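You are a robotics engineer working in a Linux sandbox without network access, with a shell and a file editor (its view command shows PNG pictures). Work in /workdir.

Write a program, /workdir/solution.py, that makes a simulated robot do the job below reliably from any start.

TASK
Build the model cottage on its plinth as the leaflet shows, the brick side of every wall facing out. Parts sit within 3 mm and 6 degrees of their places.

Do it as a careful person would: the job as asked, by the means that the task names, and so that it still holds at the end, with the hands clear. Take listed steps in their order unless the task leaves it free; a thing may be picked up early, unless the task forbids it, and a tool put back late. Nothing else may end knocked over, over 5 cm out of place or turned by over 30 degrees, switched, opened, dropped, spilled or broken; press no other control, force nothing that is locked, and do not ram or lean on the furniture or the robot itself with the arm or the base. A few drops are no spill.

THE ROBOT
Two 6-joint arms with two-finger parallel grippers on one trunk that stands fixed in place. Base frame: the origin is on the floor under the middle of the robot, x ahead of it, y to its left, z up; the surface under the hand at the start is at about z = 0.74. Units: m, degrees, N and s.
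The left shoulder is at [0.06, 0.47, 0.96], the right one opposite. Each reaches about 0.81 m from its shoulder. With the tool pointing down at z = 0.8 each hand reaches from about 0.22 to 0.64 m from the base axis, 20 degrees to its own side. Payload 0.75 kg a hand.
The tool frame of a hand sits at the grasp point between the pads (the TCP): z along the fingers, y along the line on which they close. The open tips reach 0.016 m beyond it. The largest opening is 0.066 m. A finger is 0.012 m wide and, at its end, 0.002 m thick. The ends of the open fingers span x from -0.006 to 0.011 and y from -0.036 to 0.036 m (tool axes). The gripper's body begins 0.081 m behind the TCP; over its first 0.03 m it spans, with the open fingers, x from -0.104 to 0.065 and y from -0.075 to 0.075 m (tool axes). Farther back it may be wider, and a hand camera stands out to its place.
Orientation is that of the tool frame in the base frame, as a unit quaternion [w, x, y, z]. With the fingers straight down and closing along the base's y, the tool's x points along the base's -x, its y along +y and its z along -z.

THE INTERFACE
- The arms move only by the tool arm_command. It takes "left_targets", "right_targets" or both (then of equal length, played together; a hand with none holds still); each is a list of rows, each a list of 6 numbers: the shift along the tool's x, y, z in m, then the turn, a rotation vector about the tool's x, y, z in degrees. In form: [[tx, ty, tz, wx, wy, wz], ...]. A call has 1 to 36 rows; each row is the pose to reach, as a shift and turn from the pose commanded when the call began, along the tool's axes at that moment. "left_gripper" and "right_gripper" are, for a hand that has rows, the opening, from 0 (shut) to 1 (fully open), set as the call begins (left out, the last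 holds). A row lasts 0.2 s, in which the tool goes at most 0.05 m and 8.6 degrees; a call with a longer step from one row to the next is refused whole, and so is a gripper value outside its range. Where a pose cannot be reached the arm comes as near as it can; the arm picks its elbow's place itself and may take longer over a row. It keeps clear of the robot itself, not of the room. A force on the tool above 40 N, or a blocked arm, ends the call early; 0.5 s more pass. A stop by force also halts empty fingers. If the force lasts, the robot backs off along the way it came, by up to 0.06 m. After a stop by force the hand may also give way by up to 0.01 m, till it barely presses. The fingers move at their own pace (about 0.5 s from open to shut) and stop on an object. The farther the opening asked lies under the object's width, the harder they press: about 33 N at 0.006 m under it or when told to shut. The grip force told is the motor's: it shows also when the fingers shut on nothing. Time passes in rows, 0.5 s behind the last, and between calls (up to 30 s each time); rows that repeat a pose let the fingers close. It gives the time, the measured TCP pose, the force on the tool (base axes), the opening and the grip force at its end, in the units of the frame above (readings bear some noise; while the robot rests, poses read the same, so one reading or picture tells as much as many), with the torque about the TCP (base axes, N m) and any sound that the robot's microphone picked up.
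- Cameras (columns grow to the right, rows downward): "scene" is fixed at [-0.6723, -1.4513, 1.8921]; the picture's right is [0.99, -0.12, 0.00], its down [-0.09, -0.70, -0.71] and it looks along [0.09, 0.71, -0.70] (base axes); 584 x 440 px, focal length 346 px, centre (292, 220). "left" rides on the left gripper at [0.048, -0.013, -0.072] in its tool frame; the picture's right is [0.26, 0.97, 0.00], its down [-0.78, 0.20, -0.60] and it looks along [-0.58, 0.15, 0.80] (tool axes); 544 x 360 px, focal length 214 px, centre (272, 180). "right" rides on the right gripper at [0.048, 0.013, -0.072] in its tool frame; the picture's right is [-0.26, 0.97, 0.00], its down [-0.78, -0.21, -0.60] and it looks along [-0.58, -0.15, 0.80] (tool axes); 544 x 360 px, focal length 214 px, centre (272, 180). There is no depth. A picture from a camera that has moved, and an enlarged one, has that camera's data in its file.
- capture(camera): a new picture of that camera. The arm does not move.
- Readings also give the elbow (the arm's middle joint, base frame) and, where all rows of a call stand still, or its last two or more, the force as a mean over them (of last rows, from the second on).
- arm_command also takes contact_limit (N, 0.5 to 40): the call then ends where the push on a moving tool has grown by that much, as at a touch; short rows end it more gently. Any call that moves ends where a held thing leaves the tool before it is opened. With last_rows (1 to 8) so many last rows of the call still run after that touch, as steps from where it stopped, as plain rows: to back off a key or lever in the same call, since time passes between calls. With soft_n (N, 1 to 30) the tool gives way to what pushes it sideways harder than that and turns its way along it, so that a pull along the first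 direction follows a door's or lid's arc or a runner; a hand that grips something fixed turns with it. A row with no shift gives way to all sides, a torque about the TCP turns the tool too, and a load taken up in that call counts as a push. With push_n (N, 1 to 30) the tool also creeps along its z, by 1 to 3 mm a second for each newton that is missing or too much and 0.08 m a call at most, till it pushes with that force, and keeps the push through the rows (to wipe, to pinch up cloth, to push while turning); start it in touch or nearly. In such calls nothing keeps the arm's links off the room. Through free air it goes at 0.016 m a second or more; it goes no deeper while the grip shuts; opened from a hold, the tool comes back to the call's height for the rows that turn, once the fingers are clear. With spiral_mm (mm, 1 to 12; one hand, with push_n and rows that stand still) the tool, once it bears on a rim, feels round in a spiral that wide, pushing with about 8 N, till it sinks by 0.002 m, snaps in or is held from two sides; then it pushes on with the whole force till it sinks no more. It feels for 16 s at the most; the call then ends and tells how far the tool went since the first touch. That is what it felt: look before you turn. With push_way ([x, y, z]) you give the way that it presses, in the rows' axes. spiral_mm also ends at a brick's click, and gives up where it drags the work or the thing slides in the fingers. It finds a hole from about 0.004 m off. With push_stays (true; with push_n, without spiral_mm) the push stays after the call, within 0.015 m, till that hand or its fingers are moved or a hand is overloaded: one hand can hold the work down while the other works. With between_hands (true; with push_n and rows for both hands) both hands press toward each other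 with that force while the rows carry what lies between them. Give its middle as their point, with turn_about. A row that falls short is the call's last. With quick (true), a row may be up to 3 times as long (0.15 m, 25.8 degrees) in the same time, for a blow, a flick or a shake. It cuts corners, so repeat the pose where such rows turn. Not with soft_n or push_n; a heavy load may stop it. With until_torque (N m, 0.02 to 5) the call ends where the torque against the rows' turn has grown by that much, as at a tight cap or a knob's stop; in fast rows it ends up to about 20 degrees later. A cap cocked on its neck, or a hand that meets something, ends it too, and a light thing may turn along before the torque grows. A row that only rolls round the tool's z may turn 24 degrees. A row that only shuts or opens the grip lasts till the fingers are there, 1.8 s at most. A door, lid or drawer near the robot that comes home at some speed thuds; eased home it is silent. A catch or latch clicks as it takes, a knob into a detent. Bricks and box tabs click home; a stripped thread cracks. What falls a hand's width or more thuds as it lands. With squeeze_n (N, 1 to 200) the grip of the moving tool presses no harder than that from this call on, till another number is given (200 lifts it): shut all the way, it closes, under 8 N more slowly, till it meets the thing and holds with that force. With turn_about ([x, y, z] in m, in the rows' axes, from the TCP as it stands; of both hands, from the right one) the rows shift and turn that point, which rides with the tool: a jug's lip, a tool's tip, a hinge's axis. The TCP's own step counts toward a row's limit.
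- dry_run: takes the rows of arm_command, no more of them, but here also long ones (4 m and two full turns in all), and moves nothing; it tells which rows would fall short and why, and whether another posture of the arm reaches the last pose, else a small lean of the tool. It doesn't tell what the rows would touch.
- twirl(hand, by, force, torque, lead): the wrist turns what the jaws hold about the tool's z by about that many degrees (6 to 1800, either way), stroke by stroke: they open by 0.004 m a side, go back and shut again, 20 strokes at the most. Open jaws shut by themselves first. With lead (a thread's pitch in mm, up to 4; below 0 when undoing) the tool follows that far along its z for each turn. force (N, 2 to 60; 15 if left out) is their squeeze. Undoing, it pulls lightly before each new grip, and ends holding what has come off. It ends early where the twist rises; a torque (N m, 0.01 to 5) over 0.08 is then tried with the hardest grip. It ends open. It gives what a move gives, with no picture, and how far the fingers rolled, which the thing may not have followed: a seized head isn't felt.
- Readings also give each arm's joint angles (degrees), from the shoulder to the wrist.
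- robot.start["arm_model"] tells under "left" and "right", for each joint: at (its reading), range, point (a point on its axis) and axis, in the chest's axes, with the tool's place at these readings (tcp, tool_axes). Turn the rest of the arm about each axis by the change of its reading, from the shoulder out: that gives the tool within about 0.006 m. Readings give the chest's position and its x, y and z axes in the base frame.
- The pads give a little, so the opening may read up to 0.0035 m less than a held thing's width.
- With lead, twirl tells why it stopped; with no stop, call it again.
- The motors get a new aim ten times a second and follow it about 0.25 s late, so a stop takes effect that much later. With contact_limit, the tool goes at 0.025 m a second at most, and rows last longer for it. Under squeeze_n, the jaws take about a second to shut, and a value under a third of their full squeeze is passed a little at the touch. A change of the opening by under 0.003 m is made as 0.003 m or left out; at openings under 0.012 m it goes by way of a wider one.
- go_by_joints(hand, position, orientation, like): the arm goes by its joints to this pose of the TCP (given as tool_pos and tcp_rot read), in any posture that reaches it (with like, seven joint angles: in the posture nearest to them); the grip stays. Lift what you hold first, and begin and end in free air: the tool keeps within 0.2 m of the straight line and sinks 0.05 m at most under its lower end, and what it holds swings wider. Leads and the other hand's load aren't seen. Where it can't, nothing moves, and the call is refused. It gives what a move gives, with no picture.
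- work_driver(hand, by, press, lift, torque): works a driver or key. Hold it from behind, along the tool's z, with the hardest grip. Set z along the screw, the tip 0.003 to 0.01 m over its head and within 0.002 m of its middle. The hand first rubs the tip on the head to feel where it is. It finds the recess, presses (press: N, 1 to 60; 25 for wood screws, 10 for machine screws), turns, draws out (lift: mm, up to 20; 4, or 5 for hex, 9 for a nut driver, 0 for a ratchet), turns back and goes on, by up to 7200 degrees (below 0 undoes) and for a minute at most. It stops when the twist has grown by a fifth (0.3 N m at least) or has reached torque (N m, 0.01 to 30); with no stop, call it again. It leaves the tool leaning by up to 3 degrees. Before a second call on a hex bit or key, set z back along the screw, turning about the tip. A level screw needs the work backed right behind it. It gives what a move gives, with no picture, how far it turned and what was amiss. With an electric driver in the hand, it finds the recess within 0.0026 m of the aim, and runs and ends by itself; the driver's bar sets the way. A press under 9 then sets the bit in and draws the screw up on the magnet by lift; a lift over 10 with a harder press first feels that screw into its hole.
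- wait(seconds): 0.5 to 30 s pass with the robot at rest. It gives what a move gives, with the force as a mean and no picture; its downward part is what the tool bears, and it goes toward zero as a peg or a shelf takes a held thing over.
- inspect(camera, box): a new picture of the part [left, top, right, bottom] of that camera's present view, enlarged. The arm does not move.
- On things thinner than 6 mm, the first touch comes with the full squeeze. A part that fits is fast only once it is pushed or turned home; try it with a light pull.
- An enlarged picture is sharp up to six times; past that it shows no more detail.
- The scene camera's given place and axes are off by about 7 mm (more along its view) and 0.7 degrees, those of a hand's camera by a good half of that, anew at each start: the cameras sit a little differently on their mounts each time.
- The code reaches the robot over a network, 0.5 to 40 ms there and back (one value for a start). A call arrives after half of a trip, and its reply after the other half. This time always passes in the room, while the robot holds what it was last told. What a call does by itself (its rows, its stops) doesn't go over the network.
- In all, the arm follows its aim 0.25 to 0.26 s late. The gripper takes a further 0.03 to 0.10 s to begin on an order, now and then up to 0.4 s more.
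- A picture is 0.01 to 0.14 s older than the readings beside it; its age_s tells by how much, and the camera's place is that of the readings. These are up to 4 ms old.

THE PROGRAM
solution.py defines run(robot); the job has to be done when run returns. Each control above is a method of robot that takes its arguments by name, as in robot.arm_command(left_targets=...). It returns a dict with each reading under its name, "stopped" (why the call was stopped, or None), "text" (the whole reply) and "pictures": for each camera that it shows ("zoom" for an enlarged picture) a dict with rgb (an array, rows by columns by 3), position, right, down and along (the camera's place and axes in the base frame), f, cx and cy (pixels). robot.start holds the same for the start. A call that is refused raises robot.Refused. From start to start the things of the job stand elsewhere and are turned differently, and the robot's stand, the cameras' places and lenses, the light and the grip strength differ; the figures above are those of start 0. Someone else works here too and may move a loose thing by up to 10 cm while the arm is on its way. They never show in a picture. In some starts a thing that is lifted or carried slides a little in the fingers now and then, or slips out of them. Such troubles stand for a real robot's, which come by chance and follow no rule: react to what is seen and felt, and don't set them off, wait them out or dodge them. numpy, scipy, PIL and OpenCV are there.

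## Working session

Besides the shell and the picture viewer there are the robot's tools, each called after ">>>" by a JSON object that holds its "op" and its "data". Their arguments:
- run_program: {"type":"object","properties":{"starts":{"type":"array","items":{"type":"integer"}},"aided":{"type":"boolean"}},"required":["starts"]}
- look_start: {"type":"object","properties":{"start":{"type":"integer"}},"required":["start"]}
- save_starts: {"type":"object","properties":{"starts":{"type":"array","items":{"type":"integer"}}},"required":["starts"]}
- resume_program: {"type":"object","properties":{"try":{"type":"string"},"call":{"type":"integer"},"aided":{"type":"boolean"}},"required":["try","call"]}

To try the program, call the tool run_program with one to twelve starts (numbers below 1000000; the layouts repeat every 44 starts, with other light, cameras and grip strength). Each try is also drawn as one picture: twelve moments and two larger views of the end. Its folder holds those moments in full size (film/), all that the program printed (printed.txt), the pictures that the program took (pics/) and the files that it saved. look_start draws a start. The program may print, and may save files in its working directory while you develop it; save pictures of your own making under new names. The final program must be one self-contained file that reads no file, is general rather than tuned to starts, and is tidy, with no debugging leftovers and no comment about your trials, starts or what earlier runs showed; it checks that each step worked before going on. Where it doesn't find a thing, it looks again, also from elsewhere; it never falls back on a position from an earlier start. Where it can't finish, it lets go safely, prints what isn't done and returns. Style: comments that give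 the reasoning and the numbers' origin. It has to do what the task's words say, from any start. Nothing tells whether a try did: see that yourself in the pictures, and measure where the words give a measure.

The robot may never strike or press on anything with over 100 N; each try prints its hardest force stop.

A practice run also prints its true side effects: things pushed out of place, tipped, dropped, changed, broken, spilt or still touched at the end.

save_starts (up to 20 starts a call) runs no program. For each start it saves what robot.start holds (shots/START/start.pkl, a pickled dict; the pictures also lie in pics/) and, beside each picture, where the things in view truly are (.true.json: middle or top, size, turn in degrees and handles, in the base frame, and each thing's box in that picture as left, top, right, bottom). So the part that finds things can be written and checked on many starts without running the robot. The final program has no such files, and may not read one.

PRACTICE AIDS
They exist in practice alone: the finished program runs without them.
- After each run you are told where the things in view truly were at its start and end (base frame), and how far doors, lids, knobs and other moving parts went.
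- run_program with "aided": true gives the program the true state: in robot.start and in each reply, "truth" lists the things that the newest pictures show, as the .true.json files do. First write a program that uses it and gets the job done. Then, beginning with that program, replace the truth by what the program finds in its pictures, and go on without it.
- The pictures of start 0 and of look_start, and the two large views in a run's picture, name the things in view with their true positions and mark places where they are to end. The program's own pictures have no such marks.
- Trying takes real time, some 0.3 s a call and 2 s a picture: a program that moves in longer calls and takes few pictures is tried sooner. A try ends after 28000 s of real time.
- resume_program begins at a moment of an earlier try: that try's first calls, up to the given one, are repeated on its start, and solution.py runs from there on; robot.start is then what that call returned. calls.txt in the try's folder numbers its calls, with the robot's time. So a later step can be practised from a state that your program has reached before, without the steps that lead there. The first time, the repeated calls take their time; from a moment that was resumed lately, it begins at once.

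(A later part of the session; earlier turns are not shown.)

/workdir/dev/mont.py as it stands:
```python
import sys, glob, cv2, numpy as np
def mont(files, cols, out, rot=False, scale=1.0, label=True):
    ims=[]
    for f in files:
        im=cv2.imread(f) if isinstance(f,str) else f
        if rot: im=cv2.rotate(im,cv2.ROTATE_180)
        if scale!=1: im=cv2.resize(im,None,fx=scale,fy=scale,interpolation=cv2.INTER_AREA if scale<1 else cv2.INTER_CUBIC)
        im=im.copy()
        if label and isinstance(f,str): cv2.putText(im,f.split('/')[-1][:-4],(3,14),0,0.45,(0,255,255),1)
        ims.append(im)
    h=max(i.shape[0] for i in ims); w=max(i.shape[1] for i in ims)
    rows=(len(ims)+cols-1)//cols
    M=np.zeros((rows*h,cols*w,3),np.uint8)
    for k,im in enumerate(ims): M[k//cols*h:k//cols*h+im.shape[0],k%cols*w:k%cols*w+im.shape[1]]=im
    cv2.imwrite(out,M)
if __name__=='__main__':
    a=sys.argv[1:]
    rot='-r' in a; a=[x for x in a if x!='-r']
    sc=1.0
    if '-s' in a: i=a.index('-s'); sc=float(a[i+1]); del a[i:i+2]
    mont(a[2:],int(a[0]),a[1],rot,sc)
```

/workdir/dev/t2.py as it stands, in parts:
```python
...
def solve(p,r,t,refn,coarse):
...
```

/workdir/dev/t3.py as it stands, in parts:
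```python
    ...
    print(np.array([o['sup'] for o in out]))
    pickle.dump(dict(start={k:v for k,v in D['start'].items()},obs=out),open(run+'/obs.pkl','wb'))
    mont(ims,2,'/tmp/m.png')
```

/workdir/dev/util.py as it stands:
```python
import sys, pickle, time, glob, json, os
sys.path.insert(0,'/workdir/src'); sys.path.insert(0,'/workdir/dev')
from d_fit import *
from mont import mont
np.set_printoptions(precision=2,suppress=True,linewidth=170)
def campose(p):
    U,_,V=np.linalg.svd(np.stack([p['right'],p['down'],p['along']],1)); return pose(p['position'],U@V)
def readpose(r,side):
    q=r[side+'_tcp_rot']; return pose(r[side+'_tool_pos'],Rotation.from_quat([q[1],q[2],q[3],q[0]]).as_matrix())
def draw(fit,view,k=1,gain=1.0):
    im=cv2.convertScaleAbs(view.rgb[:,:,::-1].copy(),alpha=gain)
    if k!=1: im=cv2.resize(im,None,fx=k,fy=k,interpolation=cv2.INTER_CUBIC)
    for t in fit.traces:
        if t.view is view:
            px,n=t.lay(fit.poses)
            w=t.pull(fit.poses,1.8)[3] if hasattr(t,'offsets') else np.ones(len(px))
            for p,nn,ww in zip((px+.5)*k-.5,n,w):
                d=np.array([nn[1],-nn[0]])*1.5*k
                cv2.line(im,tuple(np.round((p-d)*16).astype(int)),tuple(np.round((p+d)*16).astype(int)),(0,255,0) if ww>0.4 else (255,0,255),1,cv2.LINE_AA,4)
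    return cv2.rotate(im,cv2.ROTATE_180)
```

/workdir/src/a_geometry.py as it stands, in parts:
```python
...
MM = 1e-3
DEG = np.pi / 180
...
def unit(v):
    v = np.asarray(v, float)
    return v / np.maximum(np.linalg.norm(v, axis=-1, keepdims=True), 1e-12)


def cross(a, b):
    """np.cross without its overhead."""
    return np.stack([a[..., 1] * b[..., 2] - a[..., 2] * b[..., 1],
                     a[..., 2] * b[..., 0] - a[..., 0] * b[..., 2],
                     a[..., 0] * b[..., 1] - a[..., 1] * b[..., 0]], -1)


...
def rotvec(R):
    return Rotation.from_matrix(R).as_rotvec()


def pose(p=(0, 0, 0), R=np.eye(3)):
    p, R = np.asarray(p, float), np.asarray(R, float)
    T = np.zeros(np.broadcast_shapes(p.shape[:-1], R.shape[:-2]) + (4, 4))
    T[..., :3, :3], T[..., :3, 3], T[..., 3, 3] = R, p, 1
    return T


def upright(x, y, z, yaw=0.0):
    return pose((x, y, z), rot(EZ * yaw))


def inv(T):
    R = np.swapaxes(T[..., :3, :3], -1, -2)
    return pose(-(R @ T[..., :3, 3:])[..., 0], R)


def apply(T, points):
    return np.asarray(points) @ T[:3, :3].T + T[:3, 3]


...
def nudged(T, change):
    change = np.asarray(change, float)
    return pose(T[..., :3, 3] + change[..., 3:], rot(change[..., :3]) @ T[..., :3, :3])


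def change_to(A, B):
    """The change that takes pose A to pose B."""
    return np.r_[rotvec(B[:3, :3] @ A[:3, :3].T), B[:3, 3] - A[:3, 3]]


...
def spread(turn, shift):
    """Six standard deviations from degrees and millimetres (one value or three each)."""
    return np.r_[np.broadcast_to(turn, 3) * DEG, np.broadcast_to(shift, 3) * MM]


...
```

View /tmp/m.png

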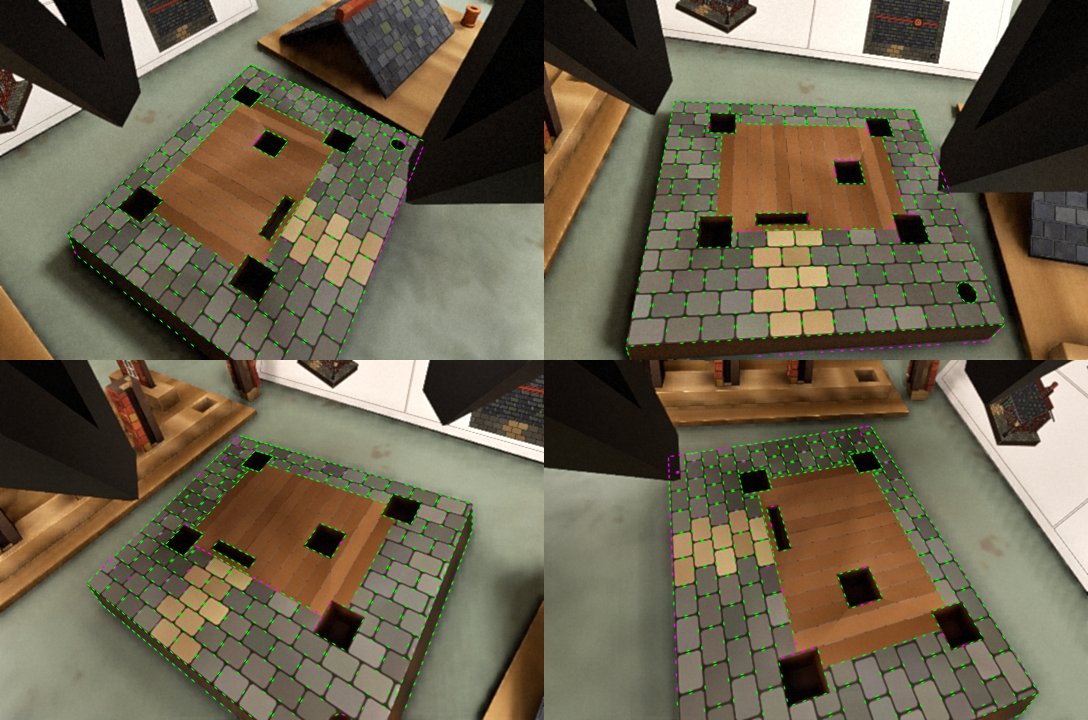

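```bash
cd /workdir; cat > dev/t4.py <<'EOF'
from util import *
from scipy.optimize import least_squares
J6=[0,1,3,4,5,6]
def fk(M,q,chest,all=False):
    T=np.eye(4); ax=[];pt=[]
    for j,a in zip(J6,q):
        w=unit(M['axis'][j]); p=np.array(M['point'][j])+chest; R=rot(w*(a-M['at'][j]*DEG))
        ax.append(T[:3,:3]@w); pt.append(apply(T,p))
        T=T@pose(p-R@p,R)
    U,_,V=np.linalg.svd(np.array(M['tool_axes']).T)
    T=T@pose(np.array(M['tcp'])+chest,U@V)
    return (T,np.array(ax),np.array(pt)) if all else T
if __name__=='__main__':
  for run in sys.argv[1:]:
    D=pickle.load(open(run+'/obs.pkl','rb')); chest=np.array(D['start']['chest position'])
    for side in('left','right'):
        M=D['start']['arm_model'][side]; O=[o for o in D['obs'] if o['side']==side]
        Q=np.array([np.array(o['read'][side+'_joint angles'])[J6]*DEG for o in O])
        Tr=np.array([readpose(o['read'],side) for o in O])
        sc=spread(1,1)
        d=np.array([change_to(fk(M,q,chest),T) for q,T in zip(Q,Tr)])/sc
        print(run,side,'fk vs read',d.mean(0),d.std(0))
        d=np.array([change_to(pose(*o['cmd']),T) for o,T in zip(O,Tr)])/sc
        print('  read-cmd',np.median(d,0),1.48*np.median(abs(d-np.median(d,0)),0))
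        mo=np.array([inv(T)@o['cam'] for o,T in zip(O,Tr)]); print('  mount',mo[:,:3,3].mean(0)*1e3,mo[:,:3,3].std(0)*1e3)
        mount=mo[0]
        d=np.array([change_to(T,o['true']@inv(mount)) for o,T in zip(O,Tr)])/sc
        print('  tcp err world',d.mean(0),d.std(0))
        d=np.array([change_to(np.eye(4),inv(T)@o['true']@inv(mount)) for o,T in zip(O,Tr)])/sc
        print('  tcp err tool',d.mean(0),d.std(0))
        # gravity torques with rough masses
        def grav(q):
            T,ax,pt=fk(M,q,chest,True)
            cs=[((pt[1]+pt[2])/2,0.9,1),((pt[2]+pt[4])/2,0.7,3),(apply(T,[-0.01,0,-0.12]),0.8,5)]
            return np.array([sum(m*np.cross(c-pt[j],[0,0,-9.8])@ax[j] for c,m,k in cs if k>=j) for j in range(6)])
        G=np.array([grav(q) for q in Q])
        Qc=[]
        for o,q in zip(O,Q):
            T,ax,pt=fk(M,q,chest,True); Jm=np.c_[ax,np.cross(ax,T[:3,3]-pt)].T
            Qc.append(np.linalg.solve(Jm,change_to(readpose(o['read'],side),pose(*o['cmd']))))
        S=np.sign(Q-np.r_[Q[:1],Q[:-1]])
        for name,use in (('off',()),('off+grav',('g',)),('off+grav+sgn',('g','s')),('off+grav+back',('g','b')),('all',('g','s','b','k'))):
            def res(x):
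                out=[]
                for o,q,g,s,T in zip(O,Q,G,S,Tr):
                    dq=x[:6]*DEG+('g' in use)*x[15:21]*DEG*g+('s' in use)*x[21:27]*DEG*np.tanh(g/0.05)+('b' in use)*x[27:33]*DEG*s+('k' in use)*x[33:39]*DEG*q
                    Tm=T@inv(fk(M,q,chest))@fk(M,q+dq,chest)
                    Tm=upright(x[12]*MM,x[13]*MM,0,0)@pose([0.43,0,0])@upright(0,0,0,x[14]*DEG)@pose([-0.43,0,0])@Tm@nudged(mount,x[6:12]*sc)
                    out.append(change_to(Tm,o['true'])/spread(0.15,0.7))
                return np.r_[np.ravel(out),x[:6]/4,x[6:9]/0.5,x[9:12]/4,x[12:14]/0.4,x[14]/0.3,x[15:]/1]
            r=least_squares(res,np.zeros(39),max_nfev=6)
            e=r.fun[:6*len(O)].reshape(-1,6)*spread(0.15,0.7)/sc
            print('  ',name,'rms',e.std(0),'off',r.x[:6],'mount',r.x[6:12]); 
            if len(use)>1 or use==('g',): print('       ',r.x[15:21],r.x[21:27],r.x[27:33],r.x[33:39])
EOF
time python3 dev/t4.py runs/010_start24 runs/010_start30
```

```text
runs/010_start24 left fk vs read [ 0.01  0.   -0.01 -0.06 -0.02 -0.06] [0.05 0.05 0.06 0.24 0.23 0.3 ]
  read-cmd [ 0.55 -0.08 -0.03 -0.26  0.96 -3.05] [0.77 0.52 0.24 1.61 2.03 6.98]
  mount [ 48.6  -12.33 -72.3 ] [0.34 0.19 0.18]
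  tcp err world [-1.16 -3.53 -1.47 -5.09 -7.13  0.85] [0.68 0.21 0.46 1.78 4.17 1.16]
  tcp err tool [-0.79 -2.69  1.67  0.66 -7.92 -1.17] [2.13 1.1  0.57 4.14 3.64 2.14]
   off rms [0.09 0.09 0.05 0.35 0.33 0.8 ] off [ 1.61 -0.28  0.54 -2.78 -2.99  0.53] mount [ 0.46 -0.26 -0.01  5.24 -1.36 -0.46]
   off+grav rms [0.1  0.09 0.06 0.35 0.38 0.62] off [ 1.64 -0.85  1.21 -2.81 -2.96  0.56] mount [ 0.49 -0.29 -0.01  5.19 -1.22  0.47]
        [ 0.    0.06 -0.18  0.34  0.59  0.09] [0. 0. 0. 0. 0. 0.] [0. 0. 0. 0. 0. 0.] [0. 0. 0. 0. 0. 0.]
   off+grav+sgn rms [0.1  0.09 0.06 0.34 0.38 0.62] off [ 1.64 -0.81  1.06 -2.81 -2.92  0.57] mount [ 0.49 -0.29 -0.01  5.2  -1.23  0.5 ]
        [-0.    0.07 -0.15  0.15  0.7   0.01] [-0.   -0.05  0.07  0.04 -0.07  0.11] [0. 0. 0. 0. 0. 0.] [0. 0. 0. 0. 0. 0.]
   off+grav+back rms [0.1  0.09 0.06 0.33 0.36 0.6 ] off [ 1.64 -0.8   1.   -2.82 -2.95  0.55] mount [ 0.5  -0.27 -0.01  5.31 -1.19  0.28]
        [-0.    0.06 -0.12  0.24  0.32  0.07] [-0. -0.  0.  0. -0.  0.] [-0.02 -0.01 -0.03 -0.02 -0.04 -0.01] [0. 0. 0. 0. 0. 0.]
   all rms [0.1  0.09 0.06 0.3  0.32 0.58] off [ 1.53 -1.29  1.9  -2.8  -2.7   0.53] mount [ 0.49 -0.25 -0.01  5.3  -1.34  0.25]
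        [ 0.    0.18 -0.3  -0.16  0.43  0.  ] [-0.   -0.08  0.12  0.02 -0.1   0.04] [-0.02  0.01 -0.01 -0.02 -0.04 -0.01] [ 0.1  -0.81 -0.21 -0.14 -0.18  0.04]
runs/010_start24 right fk vs read [-0.01  0.   -0.02  0.07  0.03 -0.11] [0.06 0.07 0.06 0.22 0.25 0.35]
  read-cmd [ 0.04  0.24  0.01  0.4  -0.31  2.12] [0.55 0.52 0.31 1.21 1.96 3.52]
  mount [ 48.44  12.48 -71.12] [0.34 0.25 0.17]
  tcp err world [-1.16 -3.96  3.32 -2.69  9.82 -1.83] [0.74 0.18 0.48 1.34 2.45 1.61]
  tcp err tool [ 1.86 -1.01 -4.24 -4.32  7.6   3.4 ] [1.1  2.12 0.85 3.15 3.92 2.04]
   off rms [0.08 0.1  0.06 0.34 0.38 1.02] off [ 1.84  0.56 -0.16 -3.71 -1.92 -1.82] mount [-0.24  0.19 -0.02 -0.09 -0.37 -0.46]
   off+grav rms [0.1  0.09 0.07 0.3  0.46 0.8 ] off [ 1.87 -0.09 -0.68 -3.75 -1.97 -1.77] mount [-0.28  0.24 -0.02  0.17 -0.42  0.16]
        [-0.    0.08  0.17 -0.1   0.3   0.14] [0. 0. 0. 0. 0. 0.] [0. 0. 0. 0. 0. 0.] [0. 0. 0. 0. 0. 0.]
   off+grav+sgn rms [0.1  0.09 0.07 0.3  0.45 0.8 ] off [ 1.87 -0.09 -0.7  -3.76 -1.67 -1.77] mount [-0.28  0.24 -0.02  0.16 -0.41  0.18]
        [ 0.    0.08  0.19 -0.19  0.39  0.01] [-0.   -0.01 -0.04  0.02 -0.32  0.11] [0. 0. 0. 0. 0. 0.] [0. 0. 0. 0. 0. 0.]
   off+grav+back rms [0.1  0.09 0.07 0.31 0.45 0.8 ] off [ 1.87 -0.06 -0.71 -3.75 -1.98 -1.78] mount [-0.28  0.24 -0.02  0.17 -0.42  0.09]
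        [-0.    0.07  0.18 -0.1   0.27  0.14] [ 0.  0. -0. -0.  0.  0.] [-0.   -0.   -0.01  0.   -0.    0.  ] [0. 0. 0. 0. 0. 0.]
   all rms [0.1  0.09 0.07 0.31 0.41 0.8 ] off [ 1.92 -0.3  -0.4  -3.75 -1.48 -1.77] mount [-0.27  0.21 -0.02  0.31 -0.37  0.17]
        [ 0.    0.13  0.14 -0.37  0.26  0.02] [ 0.   -0.02 -0.02  0.02 -0.26  0.25] [-0.    0.   -0.    0.01  0.01  0.01] [-0.06 -0.38 -0.11 -0.23 -0.18 -0.06]
runs/010_start30 left fk vs read [0.01 0.   0.   0.24 0.13 0.19] [0.05 0.07 0.06 0.28 0.23 0.32]
  read-cmd [ 0.94  0.37 -0.01  0.5  -0.32 -7.83] [ 0.94  0.58  0.19  0.82  1.94 11.76]
  mount [ 49.94 -13.43 -71.39] [0.23 0.3  0.12]
  tcp err world [ 1.4  -1.15 -3.5   4.08 -2.54  5.8 ] [0.26 0.26 0.19 1.8  1.76 0.82]
  tcp err tool [-0.7   0.19  3.78 -6.43  1.18 -4.46] [0.34 0.84 0.27 0.67 0.59 0.57]
   off rms [0.1  0.07 0.08 0.35 0.39 0.59] off [ 0.42  0.36 -0.52 -1.49  0.67 -3.06] mount [ 0.38 -0.15  0.05 -6.13  1.76 -4.88]
   off+grav rms [0.1  0.07 0.07 0.33 0.38 0.57] off [ 0.42  0.29 -0.65 -1.46  0.58 -3.09] mount [ 0.36 -0.12  0.05 -5.99  1.84 -4.62]
        [ 0.    0.01  0.02 -0.2   0.67  0.14] [0. 0. 0. 0. 0. 0.] [0. 0. 0. 0. 0. 0.] [0. 0. 0. 0. 0. 0.]
   off+grav+sgn rms [0.1  0.07 0.07 0.33 0.37 0.57] off [ 0.42  0.28 -0.55 -1.46  0.27 -3.09] mount [ 0.36 -0.12  0.05 -5.98  1.84 -4.57]
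        [-0.    0.01  0.   -0.21  0.61  0.01] [ 0.    0.02 -0.03  0.    0.34  0.15] [0. 0. 0. 0. 0. 0.] [0. 0. 0. 0. 0. 0.]
   off+grav+back rms [0.1  0.07 0.07 0.31 0.38 0.57] off [ 0.42  0.31 -0.91 -1.46  0.61 -3.09] mount [ 0.36 -0.12  0.05 -5.95  1.83 -4.64]
        [ 0.    0.01  0.09 -0.15  0.52  0.16] [ 0.  0.  0. -0. -0.  0.] [-0.01  0.01  0.01  0.01 -0.02 -0.01] [0. 0. 0. 0. 0. 0.]
   all rms [0.09 0.07 0.07 0.34 0.35 0.53] off [ 0.62 -0.08 -1.62 -1.47  0.96 -3.09] mount [ 0.36 -0.15  0.04 -5.51  1.85 -4.32]
        [-0.    0.1   0.22 -0.13 -0.03  0.01] [ 0.   -0.   -0.1   0.    0.17  0.29] [-0.   -0.    0.01  0.02 -0.    0.01] [-0.22 -0.3   0.1  -0.24 -0.21 -0.16]
runs/010_start30 right fk vs read [-0.01  0.01  0.01  0.06  0.12  0.07] [0.07 0.07 0.05 0.24 0.23 0.31]
  read-cmd [-0.07  0.06 -0.1  -0.42 -0.55  2.27] [0.48 0.51 0.22 1.09 2.15 1.98]
  mount [ 48.48  13.19 -71.29] [0.24 0.21 0.18]
  tcp err world [-0.43 -1.8   1.03 -0.94  8.71 -3.14] [0.47 0.1  0.3  1.41 1.29 1.21]
  tcp err tool [ 0.88 -0.53 -1.43 -4.72  5.74  5.02] [0.68 1.05 0.38 1.99 2.52 1.02]
   off rms [0.09 0.09 0.07 0.39 0.42 1.03] off [ 1.    0.4  -0.15 -1.72 -1.15  0.02] mount [ 0.05  0.09 -0.03 -2.68  1.71  2.47]
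   off+grav rms [0.1  0.08 0.07 0.36 0.46 0.91] off [ 1.01 -0.12 -0.15 -1.74 -1.17  0.05] mount [ 0.02  0.17 -0.03 -2.34  1.72  2.94]
        [-0.    0.06  0.02 -0.23  0.08  0.07] [0. 0. 0. 0. 0. 0.] [0. 0. 0. 0. 0. 0.] [0. 0. 0. 0. 0. 0.]
   off+grav+sgn rms [0.1  0.08 0.07 0.35 0.46 0.91] off [ 1.01 -0.11 -0.13 -1.74 -1.31  0.05] mount [ 0.02  0.15 -0.03 -2.39  1.71  2.93]
        [-0.    0.06  0.01 -0.31  0.06  0.  ] [ 0.   -0.01 -0.01  0.02  0.15  0.07] [0. 0. 0. 0. 0. 0.] [0. 0. 0. 0. 0. 0.]
   off+grav+back rms [0.1  0.08 0.07 0.36 0.46 0.91] off [ 1.01 -0.09 -0.18 -1.75 -1.19  0.05] mount [ 0.02  0.17 -0.03 -2.34  1.7   2.82]
        [-0.    0.06  0.02 -0.21  0.09  0.05] [ 0. -0.  0.  0.  0. -0.] [-0.01  0.    0.    0.01  0.01  0.01] [0. 0. 0. 0. 0. 0.]
   all rms [0.1  0.08 0.07 0.37 0.43 0.91] off [ 1.08 -0.15  0.23 -1.74 -1.19  0.05] mount [ 0.02  0.16 -0.03 -2.23  1.7   2.52]
        [ 0.    0.09 -0.05 -0.35 -0.04  0.01] [-0.   -0.01  0.01  0.02  0.14  0.1 ] [-0.01  0.    0.    0.02  0.01  0.01] [-0.08 -0.27 -0.12 -0.08 -0.13 -0.02]
real	2m15.394s
user	2m15.320s
sys	0m0.146s
```

```bash
cd /workdir; cat > dev/t5.py <<'EOF'
from util import *
from t4 import fk,J6
import matplotlib
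EOF
python3 dev/t5.py 2>&1 | tail -1; cat > dev/t5.py <<'EOF'
from util import *
from t4 import fk,J6
run=sys.argv[1]
D=pickle.load(open(run+'/obs.pkl','rb')); chest=np.array(D['start']['chest position'])
for side in('left','right'):
    M=D['start']['arm_model'][side]; O=[o for o in D['obs'] if o['side']==side]
    T,ax,pt=fk(M,np.zeros(6),chest,True); print(ax.round(3),pt*1e3,T[:3,:3],T[:3,3]*1e3,sep='\n')
    Q=np.array([np.array(o['read'][side+'_joint angles'])[J6]*DEG for o in O])
    for i,(o,q) in enumerate(zip(O,Q)):
        if i>12: break
        T,ax,pt=fk(M,q,chest,True); Jm=np.c_[ax,np.cross(ax,T[:3,3]-pt)].T
        e=np.linalg.solve(Jm,change_to(pose(*o['cmd']),readpose(o['read'],side)))
        print('q',(q/DEG).round(0),'dq',((q-Q[i-1])/DEG).round(0),'err',e/DEG, 'reach' in o['read']['text'])
EOF
python3 dev/t5.py runs/010_start24
```

```text
ModuleNotFoundError: No module named 'matplotlib'
[[ 0.  0. -1.]
 [-0.  1.  0.]
 [-0.  1. -0.]
 [ 0. -0. -1.]
 [ 0.  1. -0.]
 [ 0. -0. -1.]]
[[  60.    470.    912.  ]
 [  60.    470.    960.  ]
 [ 119.57  469.99 1260.06]
 [ 119.65  469.95 1460.04]
 [ 119.64  469.98 1560.  ]
 [ 119.55  469.99 1664.7 ]]
[[ 1.  0. -0.]
 [-0.  1.  0.]
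 [ 0. -0.  1.]]
[ 119.47  470.02 1759.71]
q [50. 17. 86.  4. 63. -8.] dq [ -2.  -9.  18.   4. -23.  11.] err [-0.16 -0.75  0.48 -0.2   0.26  0.28] False
q [ 44.   4. 112.  17.  40. -56.] dq [ -6. -14.  25.  12. -23. -48.] err [ 0.21  1.07 -0.21 -0.34  0.14  0.5 ] False
q [ 49.  22.  82.   2.  69. -38.] dq [  6.  18. -30. -15.  29.  18.] err [-0.18 -0.79  0.83 -0.03 -0.49 -0.26] False
q [58. 15. 85. -4. 74.  9.] dq [ 9. -7.  3. -6.  5. 47.] err [-0.06  1.72 -0.18 -0.1  -0.24 -0.11] False
q [53. 38. 54. -0. 86. 11.] dq [ -5.  23. -30.   4.  13.   2.] err [ 0.19 -0.04 -0.21 -0.4   0.2   0.03] False
q [ 51.  -4. 116.   1.  46. -20.] dq [ -2. -41.  62.   1. -40. -31.] err [ 0.38  0.54  0.27 -0.84  0.09  1.03] False
q [ 52.   1. 100.   0.  61. -17.] dq [  1.   5. -16.  -1.  15.   3.] err [-0.01 -0.95  1.17 -0.36 -0.58 -0.06] False
q [ 62.  26.  76. -13.  68.  67.] dq [ 10.  25. -24. -14.   7.  84.] err [-0.15 -0.6   0.59 -0.36 -0.28 -0.2 ] False
q [ 71.  39.  53. -21.  88.  91.] dq [  9.  13. -23.  -8.  20.  24.] err [-0.08 -0.06 -0.56 -0.34  0.64 -0.58] False
q [ 66.  23.  65. -11.  87.  44.] dq [ -5. -16.  11.  10.  -0. -47.] err [ 0.47  1.3   0.09 -0.65 -0.11  0.64] False
q [ 50.  15.  78.   3.  79. -18.] dq [-16.  -8.  13.  14.  -8. -62.] err [ 0.17  1.23  0.07 -0.2   0.04  0.33] False
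q [ 45.  -1. 109.  12.  52. -15.] dq [ -4. -15.  32.  10. -28.   3.] err [ 0.17  0.84 -0.05 -0.41  0.15 -0.05] False
q [ 40.  19.  88.  20.  61. -45.] dq [ -6.  20. -21.   7.  10. -30.] err [ 0.22 -0.66  0.9  -0.57 -0.58  0.36] False
[[ 0.  0.  1.]
 [-0.  1.  0.]
 [-0.  1.  0.]
 [-0. -0.  1.]
 [-0.  1.  0.]
 [-0. -0.  1.]]
[[  60.   -470.    911.9 ]
 [  60.   -470.    960.  ]
 [ 119.5  -470.   1260.  ]
 [ 119.5  -470.03 1459.98]
 [ 119.52 -470.06 1560.04]
 [ 119.53 -470.02 1664.75]]
[[ 1. -0. -0.]
 [ 0.  1. -0.]
 [ 0.  0.  1.]]
[ 119.43 -470.04 1759.76]
q [64. 27. 68. -6. 75. 44.] dq [ 16.  10. -20. -17.  20.  95.] err [-0.18 -0.56  0.11 -0.04  0.21  0.05] False
q [ 65.  18.  86. -12.  62.  16.] dq [  1.  -9.  18.  -7. -13. -28.] err [-0.13  1.68 -0.75  0.02  0.45  0.01] False
q [ 37.  -0. 120.  42.  37. -48.] dq [-28. -18.  34.  54. -25. -64.] err [-0.11  1.42 -0.88  0.37  0.37 -0.45] False
q [ 58.   7. 111.  -4.  32.  13.] dq [ 21.   7.  -9. -46.  -5.  61.] err [-0.41 -0.82  0.45 -0.3  -0.26  0.01] False
q [ 65.  17.  85. -10.  65.  19.] dq [  7.  10. -27.  -6.  33.   6.] err [-0.14 -0.74  0.62  0.14 -0.39 -0.22] False
q [60. 34. 56. -6. 80. 27.] dq [ -5.  17. -28.   4.  15.   8.] err [ 0.07 -0.82  1.   -0.02 -0.5  -0.21] False
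q [ 75.  40.  51. -21.  86.  74.] dq [ 15.   6.  -6. -15.   6.  47.] err [-0.04 -1.01  1.16 -0.11 -0.57 -0.18] False
q [ 34.  21.  86.  26.  62. -93.] dq [ -41.  -18.   35.   46.  -23. -167.] err [ 0.02 -0.53  0.32  0.65 -0.03 -0.21] False
q [ 55.  19.  86.   1.  58. -12.] dq [ 21.  -2.  -1. -24.  -5.  81.] err [-0.48  0.03  0.52  0.54 -0.3  -0.67] False
q [ 66.  16.  97. -18.  47.  24.] dq [ 11.  -3.  12. -19. -10.  36.] err [-0.05  1.27 -0.15 -0.06 -0.08  0.15] False
q [ 71.  36.  55. -19.  81.  78.] dq [  5.  20. -42.  -1.  34.  53.] err [-0.11 -0.32 -0.09 -0.14  0.07 -0.38] False
q [64. 11. 88. -9. 64. 12.] dq [ -8. -26.  33.  10. -17. -66.] err [ 0.3   1.08 -0.22 -0.23  0.23  0.43] False
q [66. 31. 51. -4. 94. 34.] dq [  2.  20. -37.   5.  30.  22.] err [-0.19 -0.18 -0.45  0.12  0.21 -0.22] False
```

```bash
cd /workdir; cat > src/e_kinematics.py <<'EOF'
from a_geometry import *  # DEV

# ----------------------------------------------------------------------------
# The arms. Lengths are those of robot.start["arm_model"]. The left arm counts its
# three roll joints the other way round; here both count like the right one.
# ----------------------------------------------------------------------------
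SIDES = ("left", "right")
SHOULDER = {"left": np.array([0.06, 0.47, 0.96]), "right": np.array([0.06, -0.47, 0.96])}
JOINT_SIGN = {"left": np.array([-1, 1, 1, -1, 1, -1]), "right": np.ones(6)}
ELBOW_OFFSET, UPPER_ARM, FOREARM, HAND = 0.05955, 0.3, 0.3, 0.19975


def about(axis, angle):
    """Rotations about y (axis 1) or z (axis 2) for an array of angles."""
    i, j = (2, 0) if axis == 1 else (0, 1)
    R = np.zeros(np.shape(angle) + (3, 3))
    R[..., axis, axis] = 1
    R[..., i, i] = R[..., j, j] = np.cos(angle)
    R[..., j, i] = np.sin(angle)
    R[..., i, j] = -R[..., j, i]
    return R


def chain(side, q):
    """For joint angles (..., 6): the tool's pose, the joints' axes and points on them."""
    R0 = about(2, q[..., 0])
    R1 = R0 @ about(1, q[..., 1])
    R2 = R0 @ about(1, q[..., 1] + q[..., 2])
    R3 = R2 @ about(2, q[..., 3])
    R4 = R3 @ about(1, q[..., 4])
    elbow = SHOULDER[side] + R1 @ [ELBOW_OFFSET, 0, UPPER_ARM]
    wrist = elbow + FOREARM * R2[..., 2]
    tool = pose(wrist + HAND * R4[..., 2], R4 @ about(2, q[..., 5]))
    shoulder = SHOULDER[side] + 0 * elbow
    axes = np.stack([R0[..., 2], R0[..., 1], R0[..., 1], R2[..., 2], R3[..., 1], R4[..., 2]], -2)
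    return tool, axes, np.stack([shoulder, shoulder, elbow, wrist, wrist, wrist], -2)


def forward(side, q):
    return chain(side, np.asarray(q))[0]


def joint_jacobian(side, q):
    tool, axes, points = chain(side, q)
    return np.c_[axes, cross(axes, tool[:3, 3] - points)].T


def inverse(side, T):
    """Joint angles (elbow up, wrist bent forward) for tool poses; NaN where out of reach."""
    wrist = T[..., :3, 3] - HAND * T[..., :3, 2] - SHOULDER[side]
    out, up = np.hypot(wrist[..., 0], wrist[..., 1]), wrist[..., 2]
    span, link = np.hypot(out, up), np.hypot(ELBOW_OFFSET, UPPER_ARM)
    kink = np.arctan2(ELBOW_OFFSET, UPPER_ARM)
    with np.errstate(invalid="ignore"):
        bend = np.arccos((span ** 2 - link ** 2 - FOREARM ** 2) / (2 * link * FOREARM))
    lift = np.arctan2(out, up) - np.arctan2(FOREARM * np.sin(bend), link + FOREARM * np.cos(bend))
    q0, q1, q2 = np.arctan2(wrist[..., 1], wrist[..., 0]), lift - kink, bend + kink
    M = np.swapaxes(about(2, q0) @ about(1, q1 + q2), -1, -2) @ T[..., :3, :3]
    return np.stack([q0, q1, q2, np.arctan2(M[..., 1, 2], M[..., 0, 2]),
                     np.arccos(np.clip(M[..., 2, 2], -1, 1)), np.arctan2(M[..., 2, 1], -M[..., 2, 0])], -1)


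def read_joints(side, reply):
    """The motors' angles. They are told to 0.1 degree only; the places of the elbow and the
    tool, told to 0.1 mm, sharpen them."""
    q = np.delete(reply[side + "_joint angles"], 2) * DEG * JOINT_SIGN[side]
    tool, axes, points = chain(side, q)
    elbow = cross(axes, points[2] - points).T * (np.arange(6) < 2)
    A = np.r_[np.eye(6) / (0.03 * DEG), np.r_[joint_jacobian(side, q)[3:], elbow] / (0.1 * MM)]
    miss = np.r_[reply[side + "_tool_pos"] - tool[:3, 3], reply[side + "_elbow"] - points[2]]
    return q + np.linalg.lstsq(A, np.r_[np.zeros(6), miss / (0.1 * MM)], rcond=None)[0]
EOF
cat > solution.py <<'EOF'
import sys, os
sys.path.insert(0,'/workdir/dev')
from util import *
from e_kinematics import *
class J:
    def __init__(s,robot,side):
        s.robot=robot; s.side=side; s.q=read_joints(side,robot.start); s.c=s.q.copy(); s.log=[]
    def go(s,qs,**kw):
        T0=forward(s.side,s.c); rows=[]
        for q in qs:
            D=inv(T0)@forward(s.side,q); rows.append([*map(float,D[:3,3]),*map(float,rotvec(D[:3,:3])/DEG)])
        r=s.robot.arm_command(**{s.side+'_targets':rows},**kw); s.c=np.array(qs[-1]); s.q=read_joints(s.side,r); s.r=r
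        s.log.append((np.array(qs),s.q.copy(),r['t'],r[s.side+'_ft_force']))
        if r['stopped'] or 'reach' in r['text']: print(r['text'])
        return r
    def to(s,q,n,hold=0,**kw): return s.go([s.c+(q-s.c)*(i+1)/n for i in range(n)]+[q]*hold,**kw)
def run(robot):
    print(time.time()%10000)
    DOWN=np.diag([-1.,1,-1])
    A=J(robot,'left'); B=J(robot,'right')
    B.to(inverse('right',pose([0.3,-0.35,1.05],DOWN)),12)
    for P in ([0.36,0.2,0.98],[0.45,0.06,0.98]):
        q0=inverse('left',pose(P,DOWN)); A.to(q0,12)
        print('pose',q0/DEG)
        def show(tag): print('%-6s t %5.1f'%(tag,A.r['t']),'cmd %5.2f'%((A.c-q0)[1]/DEG),'q',(A.q-q0)/DEG,'lag',(A.c-A.q)/DEG,A.r['left_ft_force'])
        show('arr')
        for k in range(2): A.go([A.c]*3); show('hold')
        A.go([A.c]*25); show('hold5')
        sg=np.array([.5,1,-1,.7,.7,.7])*DEG
        for a in (1,2,3,3.2,3.4,3.0,2.5,2.0,1.5,1.0,0.5,0.3,0.1,-0.1,-2,-2.2,-2.4,1,1.2):
            A.to(q0+a*sg,2); show('step')
        A.to(q0+6*sg,2); show('fast'); A.to(q0-3*sg,3); show('fast');A.to(q0+6*sg,20); show('slow'); A.to(q0-3*sg,20); show('slow')
    print(time.time()%10000)
EOF
```

```text
(no output)
```

>>> {"op": "run_program", "data": {"starts": [30,24], "aided": true}}

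```text
start 30: the program crashed; ended at 42 s after 28 calls; force stops 0; side effects: none; picture: runs/011_start30/film.png
truly, at the start (base frame, m): cottage plinth middle [0.428, 0.009, 0.753], turned -82.0 degrees; corner pier middle [0.301, 0.205, 0.794], turned -90.0 degrees; corner pier middle [0.373, 0.205, 0.794], turned -90.0 degrees; corner pier middle [0.445, 0.205, 0.794], turned -90.0 degrees; corner pier middle [0.576, 0.199, 0.783], turned 176.0 degrees; doorway wall middle [0.294, 0.338, 0.786], turned -90.0 degrees; weathered wall middle [0.359, 0.338, 0.786], turned -90.0 degrees; gable wall middle [0.434, 0.338, 0.81], turned -90.0 degrees; gable wall middle [0.509, 0.337, 0.81], turned -90.0 degrees; model door middle [0.332, -0.167, 0.79], turned -93.0 degrees; chimney stack middle [0.324, -0.337, 0.839], turned -93.0 degrees; model lamp post middle [0.329, -0.232, 0.799], turned -93.0 degrees; slate roof middle [0.474, -0.239, 0.784], turned -93.0 degrees; chimney pot middle [0.396, -0.356, 0.76], turned -93.0 degrees; wall parts board middle [0.409, 0.29, 0.755], turned -90.0 degrees; roof parts board middle [0.413, -0.256, 0.753], turned -93.0 degrees
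truly, at the end (base frame, m): cottage plinth middle [0.428, 0.009, 0.753], turned -82.0 degrees; corner pier middle [0.301, 0.205, 0.794], turned -90.0 degrees; corner pier middle [0.373, 0.205, 0.794], turned -90.0 degrees; corner pier middle [0.445, 0.205, 0.794], turned -90.0 degrees; corner pier middle [0.576, 0.199, 0.783], turned 176.0 degrees; doorway wall middle [0.294, 0.338, 0.786], turned -90.0 degrees; weathered wall middle [0.359, 0.338, 0.786], turned -90.0 degrees; gable wall middle [0.434, 0.338, 0.81], turned -90.0 degrees; gable wall middle [0.509, 0.337, 0.81], turned -90.0 degrees; model door middle [0.332, -0.167, 0.79], turned -93.0 degrees; chimney stack middle [0.324, -0.337, 0.839], turned -93.0 degrees; model lamp post middle [0.329, -0.232, 0.799], turned -93.0 degrees; slate roof middle [0.474, -0.239, 0.784], turned -93.0 degrees; chimney pot middle [0.396, -0.356, 0.76], turned -93.0 degrees; wall parts board middle [0.409, 0.29, 0.755], turned -90.0 degrees; roof parts board middle [0.413, -0.256, 0.753], turned -93.0 degrees
.27  0.43  0.11] [-4.8, 4.1, -2.3]
step   t  31.1 cmd  1.20 q [ 0.53  0.23 -0.45  0.59  0.49  0.69] lag [ 0.07  0.97 -0.75  0.25  0.35  0.15] [-3.6, 3.8, -1.7]
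fast   t  32.0 cmd  6.00 q [ 2.83  5.1  -5.3   3.84  3.98  4.09] lag [ 0.17  0.9  -0.7   0.36  0.22  0.11] [-5.3, 4.0, -1.8]
fast   t  33.1 cmd -3.00 q [-1.18 -1.78  2.44 -1.68 -1.68 -1.91] lag [-0.32 -1.22  0.56 -0.42 -0.42 -0.19] [4.7, -4.2, 1.0]
slow   t  37.7 cmd  6.00 q [ 2.92  5.21 -5.62  3.82  4.07  4.29] lag [ 0.08  0.79 -0.38  0.38  0.13 -0.09] [-4.5, 3.7, -1.6]
slow   t  42.2 cmd -3.00 q [-1.58 -2.06  2.89 -1.7  -2.12 -2.01] lag [ 0.08 -0.94  0.11 -0.4   0.02 -0.09] [5.3, -3.9, 1.2]
  r = _umath_linalg.det(a, signature=signature)
Traceback (most recent call last):
  File "solution.py", line 23, in run
    q0=inverse('left',pose(P,DOWN)); A.to(q0,12)
                                     ~~~~^^^^^^^
  File "solution.py", line 16, in to
    def to(s,q,n,hold=0,**kw): return s.go([s.c+(q-s.c)*(i+1)/n for i in range(n)]+[q]*hold,**kw)
                                      ~~~~^^^^^^^^^^^^^^^^^^^^^^^^^^^^^^^^^^^^^^^^^^^^^^^^^^^^^^^
  File "solution.py", line 11, in go
    D=inv(T0)@forward(s.side,q); rows.append([*map(float,D[:3,3]),*map(float,rotvec(D[:3,:3])/DEG)])
                                                                             ~~~~~~^^^^^^^^^^
  File "/workdir/src/a_geometry.py", line 38, in rotvec
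    return Rotation.from_matrix(R).as_rotvec()
           ~~~~~~~~~~~~~~~~~~~~^^^
  File "scipy/spatial/transform/_rotation.pyx", line 1159, in scipy.spatial.transform._rotation.Rotation.from_matrix
numpy.linalg.LinAlgError: SVD did not converge

start 24: the program crashed; ended at 43 s after 28 calls; force stops 0; side effects: none; picture: runs/011_start24/film.png
truly, at the start (base frame, m): cottage plinth middle [0.399, 0.027, 0.753], turned -87.0 degrees; corner pier middle [0.302, 0.2, 0.794], turned -90.0 degrees; corner pier middle [0.374, 0.2, 0.794], turned -90.0 degrees; corner pier middle [0.446, 0.2, 0.794], turned -90.0 degrees; corner pier middle [0.629, 0.269, 0.752], turned -99.0 degrees; doorway wall middle [0.295, 0.333, 0.786], turned -90.0 degrees; weathered wall middle [0.36, 0.333, 0.786], turned -90.0 degrees; gable wall middle [0.435, 0.333, 0.81], turned -90.0 degrees; gable wall middle [0.51, 0.333, 0.81], turned -90.0 degrees; model door middle [0.307, -0.17, 0.79], turned -91.0 degrees; chimney stack middle [0.304, -0.34, 0.839], turned -91.0 degrees; model lamp post middle [0.306, -0.235, 0.799], turned -91.0 degrees; slate roof middle [0.451, -0.237, 0.784], turned -91.0 degrees; chimney pot middle [0.377, -0.356, 0.76], turned -91.0 degrees; wall parts board middle [0.41, 0.285, 0.755], turned -90.0 degrees; roof parts board middle [0.391, -0.256, 0.753], turned -91.0 degrees
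truly, at the end (base frame, m): cottage plinth middle [0.399, 0.027, 0.753], turned -87.0 degrees; corner pier middle [0.302, 0.2, 0.794], turned -90.0 degrees; corner pier middle [0.374, 0.2, 0.794], turned -90.0 degrees; corner pier middle [0.446, 0.2, 0.794], turned -90.0 degrees; corner pier middle [0.629, 0.269, 0.752], turned -99.0 degrees; doorway wall middle [0.295, 0.333, 0.786], turned -90.0 degrees; weathered wall middle [0.36, 0.333, 0.786], turned -90.0 degrees; gable wall middle [0.435, 0.333, 0.81], turned -90.0 degrees; gable wall middle [0.51, 0.333, 0.81], turned -90.0 degrees; model door middle [0.307, -0.17, 0.79], turned -91.0 degrees; chimney stack middle [0.304, -0.34, 0.839], turned -91.0 degrees; model lamp post middle [0.306, -0.235, 0.799], turned -91.0 degrees; slate roof middle [0.451, -0.237, 0.784], turned -91.0 degrees; chimney pot middle [0.377, -0.356, 0.76], turned -91.0 degrees; wall parts board middle [0.41, 0.285, 0.755], turned -90.0 degrees; roof parts board middle [0.391, -0.256, 0.753], turned -91.0 degrees
.07  0.41  0.41] [-3.3, 3.9, -1.6]
step   t  32.0 cmd  1.20 q [ 0.32  0.51 -0.67  0.87  0.67  0.39] lag [ 0.28  0.69 -0.53 -0.03  0.17  0.45] [-3.6, 4.1, -1.8]
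fast   t  32.9 cmd  6.00 q [ 2.92  5.21 -5.19  3.82  3.79  3.79] lag [ 0.08  0.79 -0.81  0.38  0.41  0.41] [-4.1, 4.0, -1.2]
fast   t  34.1 cmd -3.00 q [-1.48 -1.72  2.85 -1.8  -2.02 -2.01] lag [-0.02 -1.28  0.15 -0.3  -0.08 -0.09] [4.4, -4.2, 0.5]
slow   t  38.6 cmd  6.00 q [ 2.99  5.27 -5.6   4.01  4.06  4.29] lag [ 0.01  0.73 -0.4   0.19  0.14 -0.09] [-5.0, 3.9, -1.3]
slow   t  43.2 cmd -3.00 q [-1.4  -1.57  2.51 -1.67 -1.9  -2.11] lag [-0.1  -1.43  0.49 -0.43 -0.2   0.01] [5.1, -3.9, 0.1]
  r = _umath_linalg.det(a, signature=signature)
Traceback (most recent call last):
  File "solution.py", line 23, in run
    q0=inverse('left',pose(P,DOWN)); A.to(q0,12)
                                     ~~~~^^^^^^^
  File "solution.py", line 16, in to
    def to(s,q,n,hold=0,**kw): return s.go([s.c+(q-s.c)*(i+1)/n for i in range(n)]+[q]*hold,**kw)
                                      ~~~~^^^^^^^^^^^^^^^^^^^^^^^^^^^^^^^^^^^^^^^^^^^^^^^^^^^^^^^
  File "solution.py", line 11, in go
    D=inv(T0)@forward(s.side,q); rows.append([*map(float,D[:3,3]),*map(float,rotvec(D[:3,:3])/DEG)])
                                                                             ~~~~~~^^^^^^^^^^
  File "/workdir/src/a_geometry.py", line 38, in rotvec
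    return Rotation.from_matrix(R).as_rotvec()
           ~~~~~~~~~~~~~~~~~~~~^^^
  File "scipy/spatial/transform/_rotation.pyx", line 1159, in scipy.spatial.transform._rotation.Rotation.from_matrix
numpy.linalg.LinAlgError: SVD did not converge
```

```bash
cd /workdir; cat runs/011_start30/printed.txt; sed -n '1,2p;$p' runs/011_start24/printed.txt; grep -E "fast|slow" runs/011_start24/printed.txt
```

```text
6439.320297718048
pose [-41.99  10.01  92.56   0.    77.42 -41.99]
arr    t   5.9 cmd  0.00 q [ 0.19  1.15 -0.18  0.01  0.    0.29] lag [-0.19 -1.15  0.18 -0.01 -0.   -0.29] [5.3, -4.1, 1.2]
hold   t   7.0 cmd  0.00 q [ 0.22  1.08 -0.08 -0.04 -0.04  0.29] lag [-0.22 -1.08  0.08  0.04  0.04 -0.29] [4.3, -3.7, 0.8]
hold   t   8.1 cmd  0.00 q [ 0.15  1.01 -0.02  0.01 -0.06  0.29] lag [-0.15 -1.01  0.02 -0.01  0.06 -0.29] [3.8, -3.8, 0.7]
hold5  t  13.6 cmd  0.00 q [ 0.12  0.9   0.11 -0.01 -0.11  0.19] lag [-0.12 -0.9  -0.11  0.01  0.11 -0.19] [3.4, -2.5, -0.6]
step   t  14.5 cmd  1.00 q [ 0.29  0.9  -0.32  0.51  0.27  0.29] lag [ 0.21  0.1  -0.68  0.19  0.43  0.41] [-2.9, 2.8, -2.3]
step   t  15.4 cmd  2.00 q [ 0.68  1.21 -1.44  1.38  1.07  1.09] lag [ 0.32  0.79 -0.56  0.02  0.33  0.31] [-3.7, 3.9, -1.0]
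step   t  16.4 cmd  3.00 q [ 1.39  2.14 -2.42  1.91  1.89  1.89] lag [ 0.11  0.86 -0.58  0.19  0.21  0.21] [-3.6, 4.1, -2.1]
step   t  17.3 cmd  3.20 q [ 1.45  2.27 -2.59  2.01  1.94  2.19] lag [ 0.15  0.93 -0.61  0.23  0.3   0.05] [-4.2, 2.9, -0.8]
step   t  18.2 cmd  3.40 q [ 1.53  2.62 -2.83  2.36  2.05  2.29] lag [ 0.17  0.78 -0.57  0.02  0.33  0.09] [-4.1, 4.4, -1.9]
step   t  19.1 cmd  3.00 q [ 1.54  2.64 -2.91  2.36  2.14  2.29] lag [-0.04  0.36 -0.09 -0.26 -0.04 -0.19] [-3.9, 2.5, -0.5]
step   t  20.0 cmd  2.50 q [ 1.49  2.68 -2.85  1.94  1.86  1.89] lag [-0.24 -0.18  0.35 -0.19 -0.11 -0.14] [3.1, -1.5, 1.6]
step   t  20.9 cmd  2.00 q [ 1.21  2.68 -2.47  1.4   1.66  1.59] lag [-0.21 -0.68  0.47  0.   -0.26 -0.19] [3.5, -2.9, 1.6]
step   t  21.9 cmd  1.50 q [ 0.76  2.67 -2.12  1.41  1.35  1.29] lag [-0.01 -1.17  0.62 -0.36 -0.3  -0.24] [5.0, -3.4, 2.0]
step   t  22.8 cmd  1.00 q [ 0.57  2.38 -1.33  0.9   0.71  0.69] lag [-0.07 -1.38  0.33 -0.2  -0.01  0.01] [5.2, -4.4, 1.1]
step   t  23.7 cmd  0.50 q [ 0.39  1.92 -1.11  0.5   0.66  0.59] lag [-0.14 -1.42  0.61 -0.15 -0.31 -0.24] [5.6, -4.3, 1.3]
step   t  24.6 cmd  0.30 q [ 0.2   1.67 -0.87  0.47  0.46  0.39] lag [-0.05 -1.37  0.57 -0.26 -0.25 -0.18] [4.1, -4.2, 0.1]
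step   t  25.5 cmd  0.10 q [ 0.09  1.53 -0.69  0.48  0.38  0.29] lag [-0.04 -1.43  0.59 -0.41 -0.31 -0.22] [6.5, -4.9, 1.7]
step   t  26.4 cmd -0.10 q [ 0.07  1.07 -0.27  0.02  0.14  0.09] lag [-0.12 -1.17  0.37 -0.09 -0.21 -0.16] [5.1, -3.5, 0.7]
step   t  27.4 cmd -2.00 q [-0.92 -0.78  1.57 -0.98 -1.13 -1.21] lag [-0.08 -1.22  0.43 -0.42 -0.27 -0.19] [4.7, -3.7, 1.1]
step   t  28.3 cmd -2.20 q [-1.05 -1.03  1.91 -1.32 -1.55 -1.61] lag [-0.05 -1.17  0.29 -0.22  0.01  0.07] [4.4, -3.8, 0.0]
step   t  29.2 cmd -2.40 q [-1.07 -1.26  2.06 -1.38 -1.53 -1.71] lag [-0.13 -1.14  0.34 -0.3  -0.15  0.03] [5.2, -4.1, 0.9]
step   t  30.2 cmd  1.00 q [ 0.41  0.05 -0.21  0.43  0.27  0.59] lag [ 0.09  0.95 -0.79  0.27  0.43  0.11] [-4.8, 4.1, -2.3]
step   t  31.1 cmd  1.20 q [ 0.53  0.23 -0.45  0.59  0.49  0.69] lag [ 0.07  0.97 -0.75  0.25  0.35  0.15] [-3.6, 3.8, -1.7]
fast   t  32.0 cmd  6.00 q [ 2.83  5.1  -5.3   3.84  3.98  4.09] lag [ 0.17  0.9  -0.7   0.36  0.22  0.11] [-5.3, 4.0, -1.8]
fast   t  33.1 cmd -3.00 q [-1.18 -1.78  2.44 -1.68 -1.68 -1.91] lag [-0.32 -1.22  0.56 -0.42 -0.42 -0.19] [4.7, -4.2, 1.0]
slow   t  37.7 cmd  6.00 q [ 2.92  5.21 -5.62  3.82  4.07  4.29] lag [ 0.08  0.79 -0.38  0.38  0.13 -0.09] [-4.5, 3.7, -1.6]
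slow   t  42.2 cmd -3.00 q [-1.58 -2.06  2.89 -1.7  -2.12 -2.01] lag [ 0.08 -0.94  0.11 -0.4   0.02 -0.09] [5.3, -3.9, 1.2]
numpy/linalg/_linalg.py:2431: RuntimeWarning: invalid value encountered in det
  r = _umath_linalg.det(a, signature=signature)
Traceback (most recent call last):
  File "solution.py", line 23, in run
    q0=inverse('left',pose(P,DOWN)); A.to(q0,12)
                                     ~~~~^^^^^^^
  File "solution.py", line 16, in to
    def to(s,q,n,hold=0,**kw): return s.go([s.c+(q-s.c)*(i+1)/n for i in range(n)]+[q]*hold,**kw)
                                      ~~~~^^^^^^^^^^^^^^^^^^^^^^^^^^^^^^^^^^^^^^^^^^^^^^^^^^^^^^^
  File "solution.py", line 11, in go
    D=inv(T0)@forward(s.side,q); rows.append([*map(float,D[:3,3]),*map(float,rotvec(D[:3,:3])/DEG)])
                                                                             ~~~~~~^^^^^^^^^^
  File "/workdir/src/a_geometry.py", line 38, in rotvec
    return Rotation.from_matrix(R).as_rotvec()
           ~~~~~~~~~~~~~~~~~~~~^^^
  File "scipy/spatial/transform/_rotation.pyx", line 1159, in scipy.spatial.transform._rotation.Rotation.from_matrix
numpy.linalg.LinAlgError: SVD did not converge
6439.136905193329
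pose [-41.99  10.01  92.56   0.    77.42 -41.99]
numpy.linalg.LinAlgError: SVD did not converge
fast   t  32.9 cmd  6.00 q [ 2.92  5.21 -5.19  3.82  3.79  3.79] lag [ 0.08  0.79 -0.81  0.38  0.41  0.41] [-4.1, 4.0, -1.2]
fast   t  34.1 cmd -3.00 q [-1.48 -1.72  2.85 -1.8  -2.02 -2.01] lag [-0.02 -1.28  0.15 -0.3  -0.08 -0.09] [4.4, -4.2, 0.5]
slow   t  38.6 cmd  6.00 q [ 2.99  5.27 -5.6   4.01  4.06  4.29] lag [ 0.01  0.73 -0.4   0.19  0.14 -0.09] [-5.0, 3.9, -1.3]
slow   t  43.2 cmd -3.00 q [-1.4  -1.57  2.51 -1.67 -1.9  -2.11] lag [-0.1  -1.43  0.49 -0.43 -0.2   0.01] [5.1, -3.9, 0.1]
```

```bash
cd /workdir; cat > solution.py <<'EOF'
import sys, os
sys.path.insert(0,'/workdir/dev')
from util import *
from e_kinematics import *
D0=np.array([.13,1.05,.55,.27,.27,.15])*DEG; B0=np.array([0,-.2,-.05,0,0,0])*DEG
def run(robot):
    DOWN=np.diag([-1.,1,-1]); rng=np.random.default_rng(0); log=[]
    q={s:read_joints(s,robot.start) for s in SIDES}; c={s:q[s].copy() for s in SIDES}
    def go(paths,tag):
        a={}
        for s,qs in paths.items():
            T0=inv(forward(s,c[s])); a[s+'_targets']=[[*map(float,D[:3,3]),*map(float,rotvec(D[:3,:3])/DEG)] for D in T0@forward(s,np.array(qs))]
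        r=robot.arm_command(**a)
        if r['stopped'] or 'reach' in r['text']: print(r['text'])
        for s,qs in paths.items():
            qn=read_joints(s,r); log.append(dict(side=s,tag=tag,q0=q[s],c0=c[s],path=np.array(qs),q=qn,f=r[s+'_ft_force'],t=r['t'],tq=r[s+'_wrist_torque'])); q[s]=qn; c[s]=np.array(qs[-1])
    for k in range(9):
        tg={}
        for s,sg in (('left',1),('right',-1)):
            while True:
                T=pose([rng.uniform(.28,.6),sg*rng.uniform(.12,.35),rng.uniform(.97,1.0)],rot([sg*-rng.uniform(0,.6),-rng.uniform(0,.6),0])@DOWN@rot([0,0,rng.uniform(-1,1)]))
                t=inverse(s,T)
                if np.isfinite(t).all() and t[2]>.4 and abs(t[3])<1.2 and t[4]>.4: break
            tg[s]=t
        go({s:[c[s]+(tg[s]+B0+D0*np.sign(tg[s]-q[s])-c[s])*min(1,(i+1)/20) for i in range(21)] for s in SIDES},'far')
        for i in range(24):
            mode=i%3; P={}
            for s in SIDES:
                d=rng.uniform(-.6,.6,6)*DEG*(rng.random(6)<.75)
                new=np.where(d!=0,q[s]+d+B0+D0*np.sign(d),q[s]+B0)
                if mode==0: P[s]=[new]
                elif mode==1: st=new-d; P[s]=[st+d*u for u in (0,.25,.5,.75,1)]
                else: P[s]=[new,new,new,q[s]+d+B0]
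            go(P,mode)
    pickle.dump(log,open('fr.pkl','wb'))
EOF
```

```text
(no output)
```

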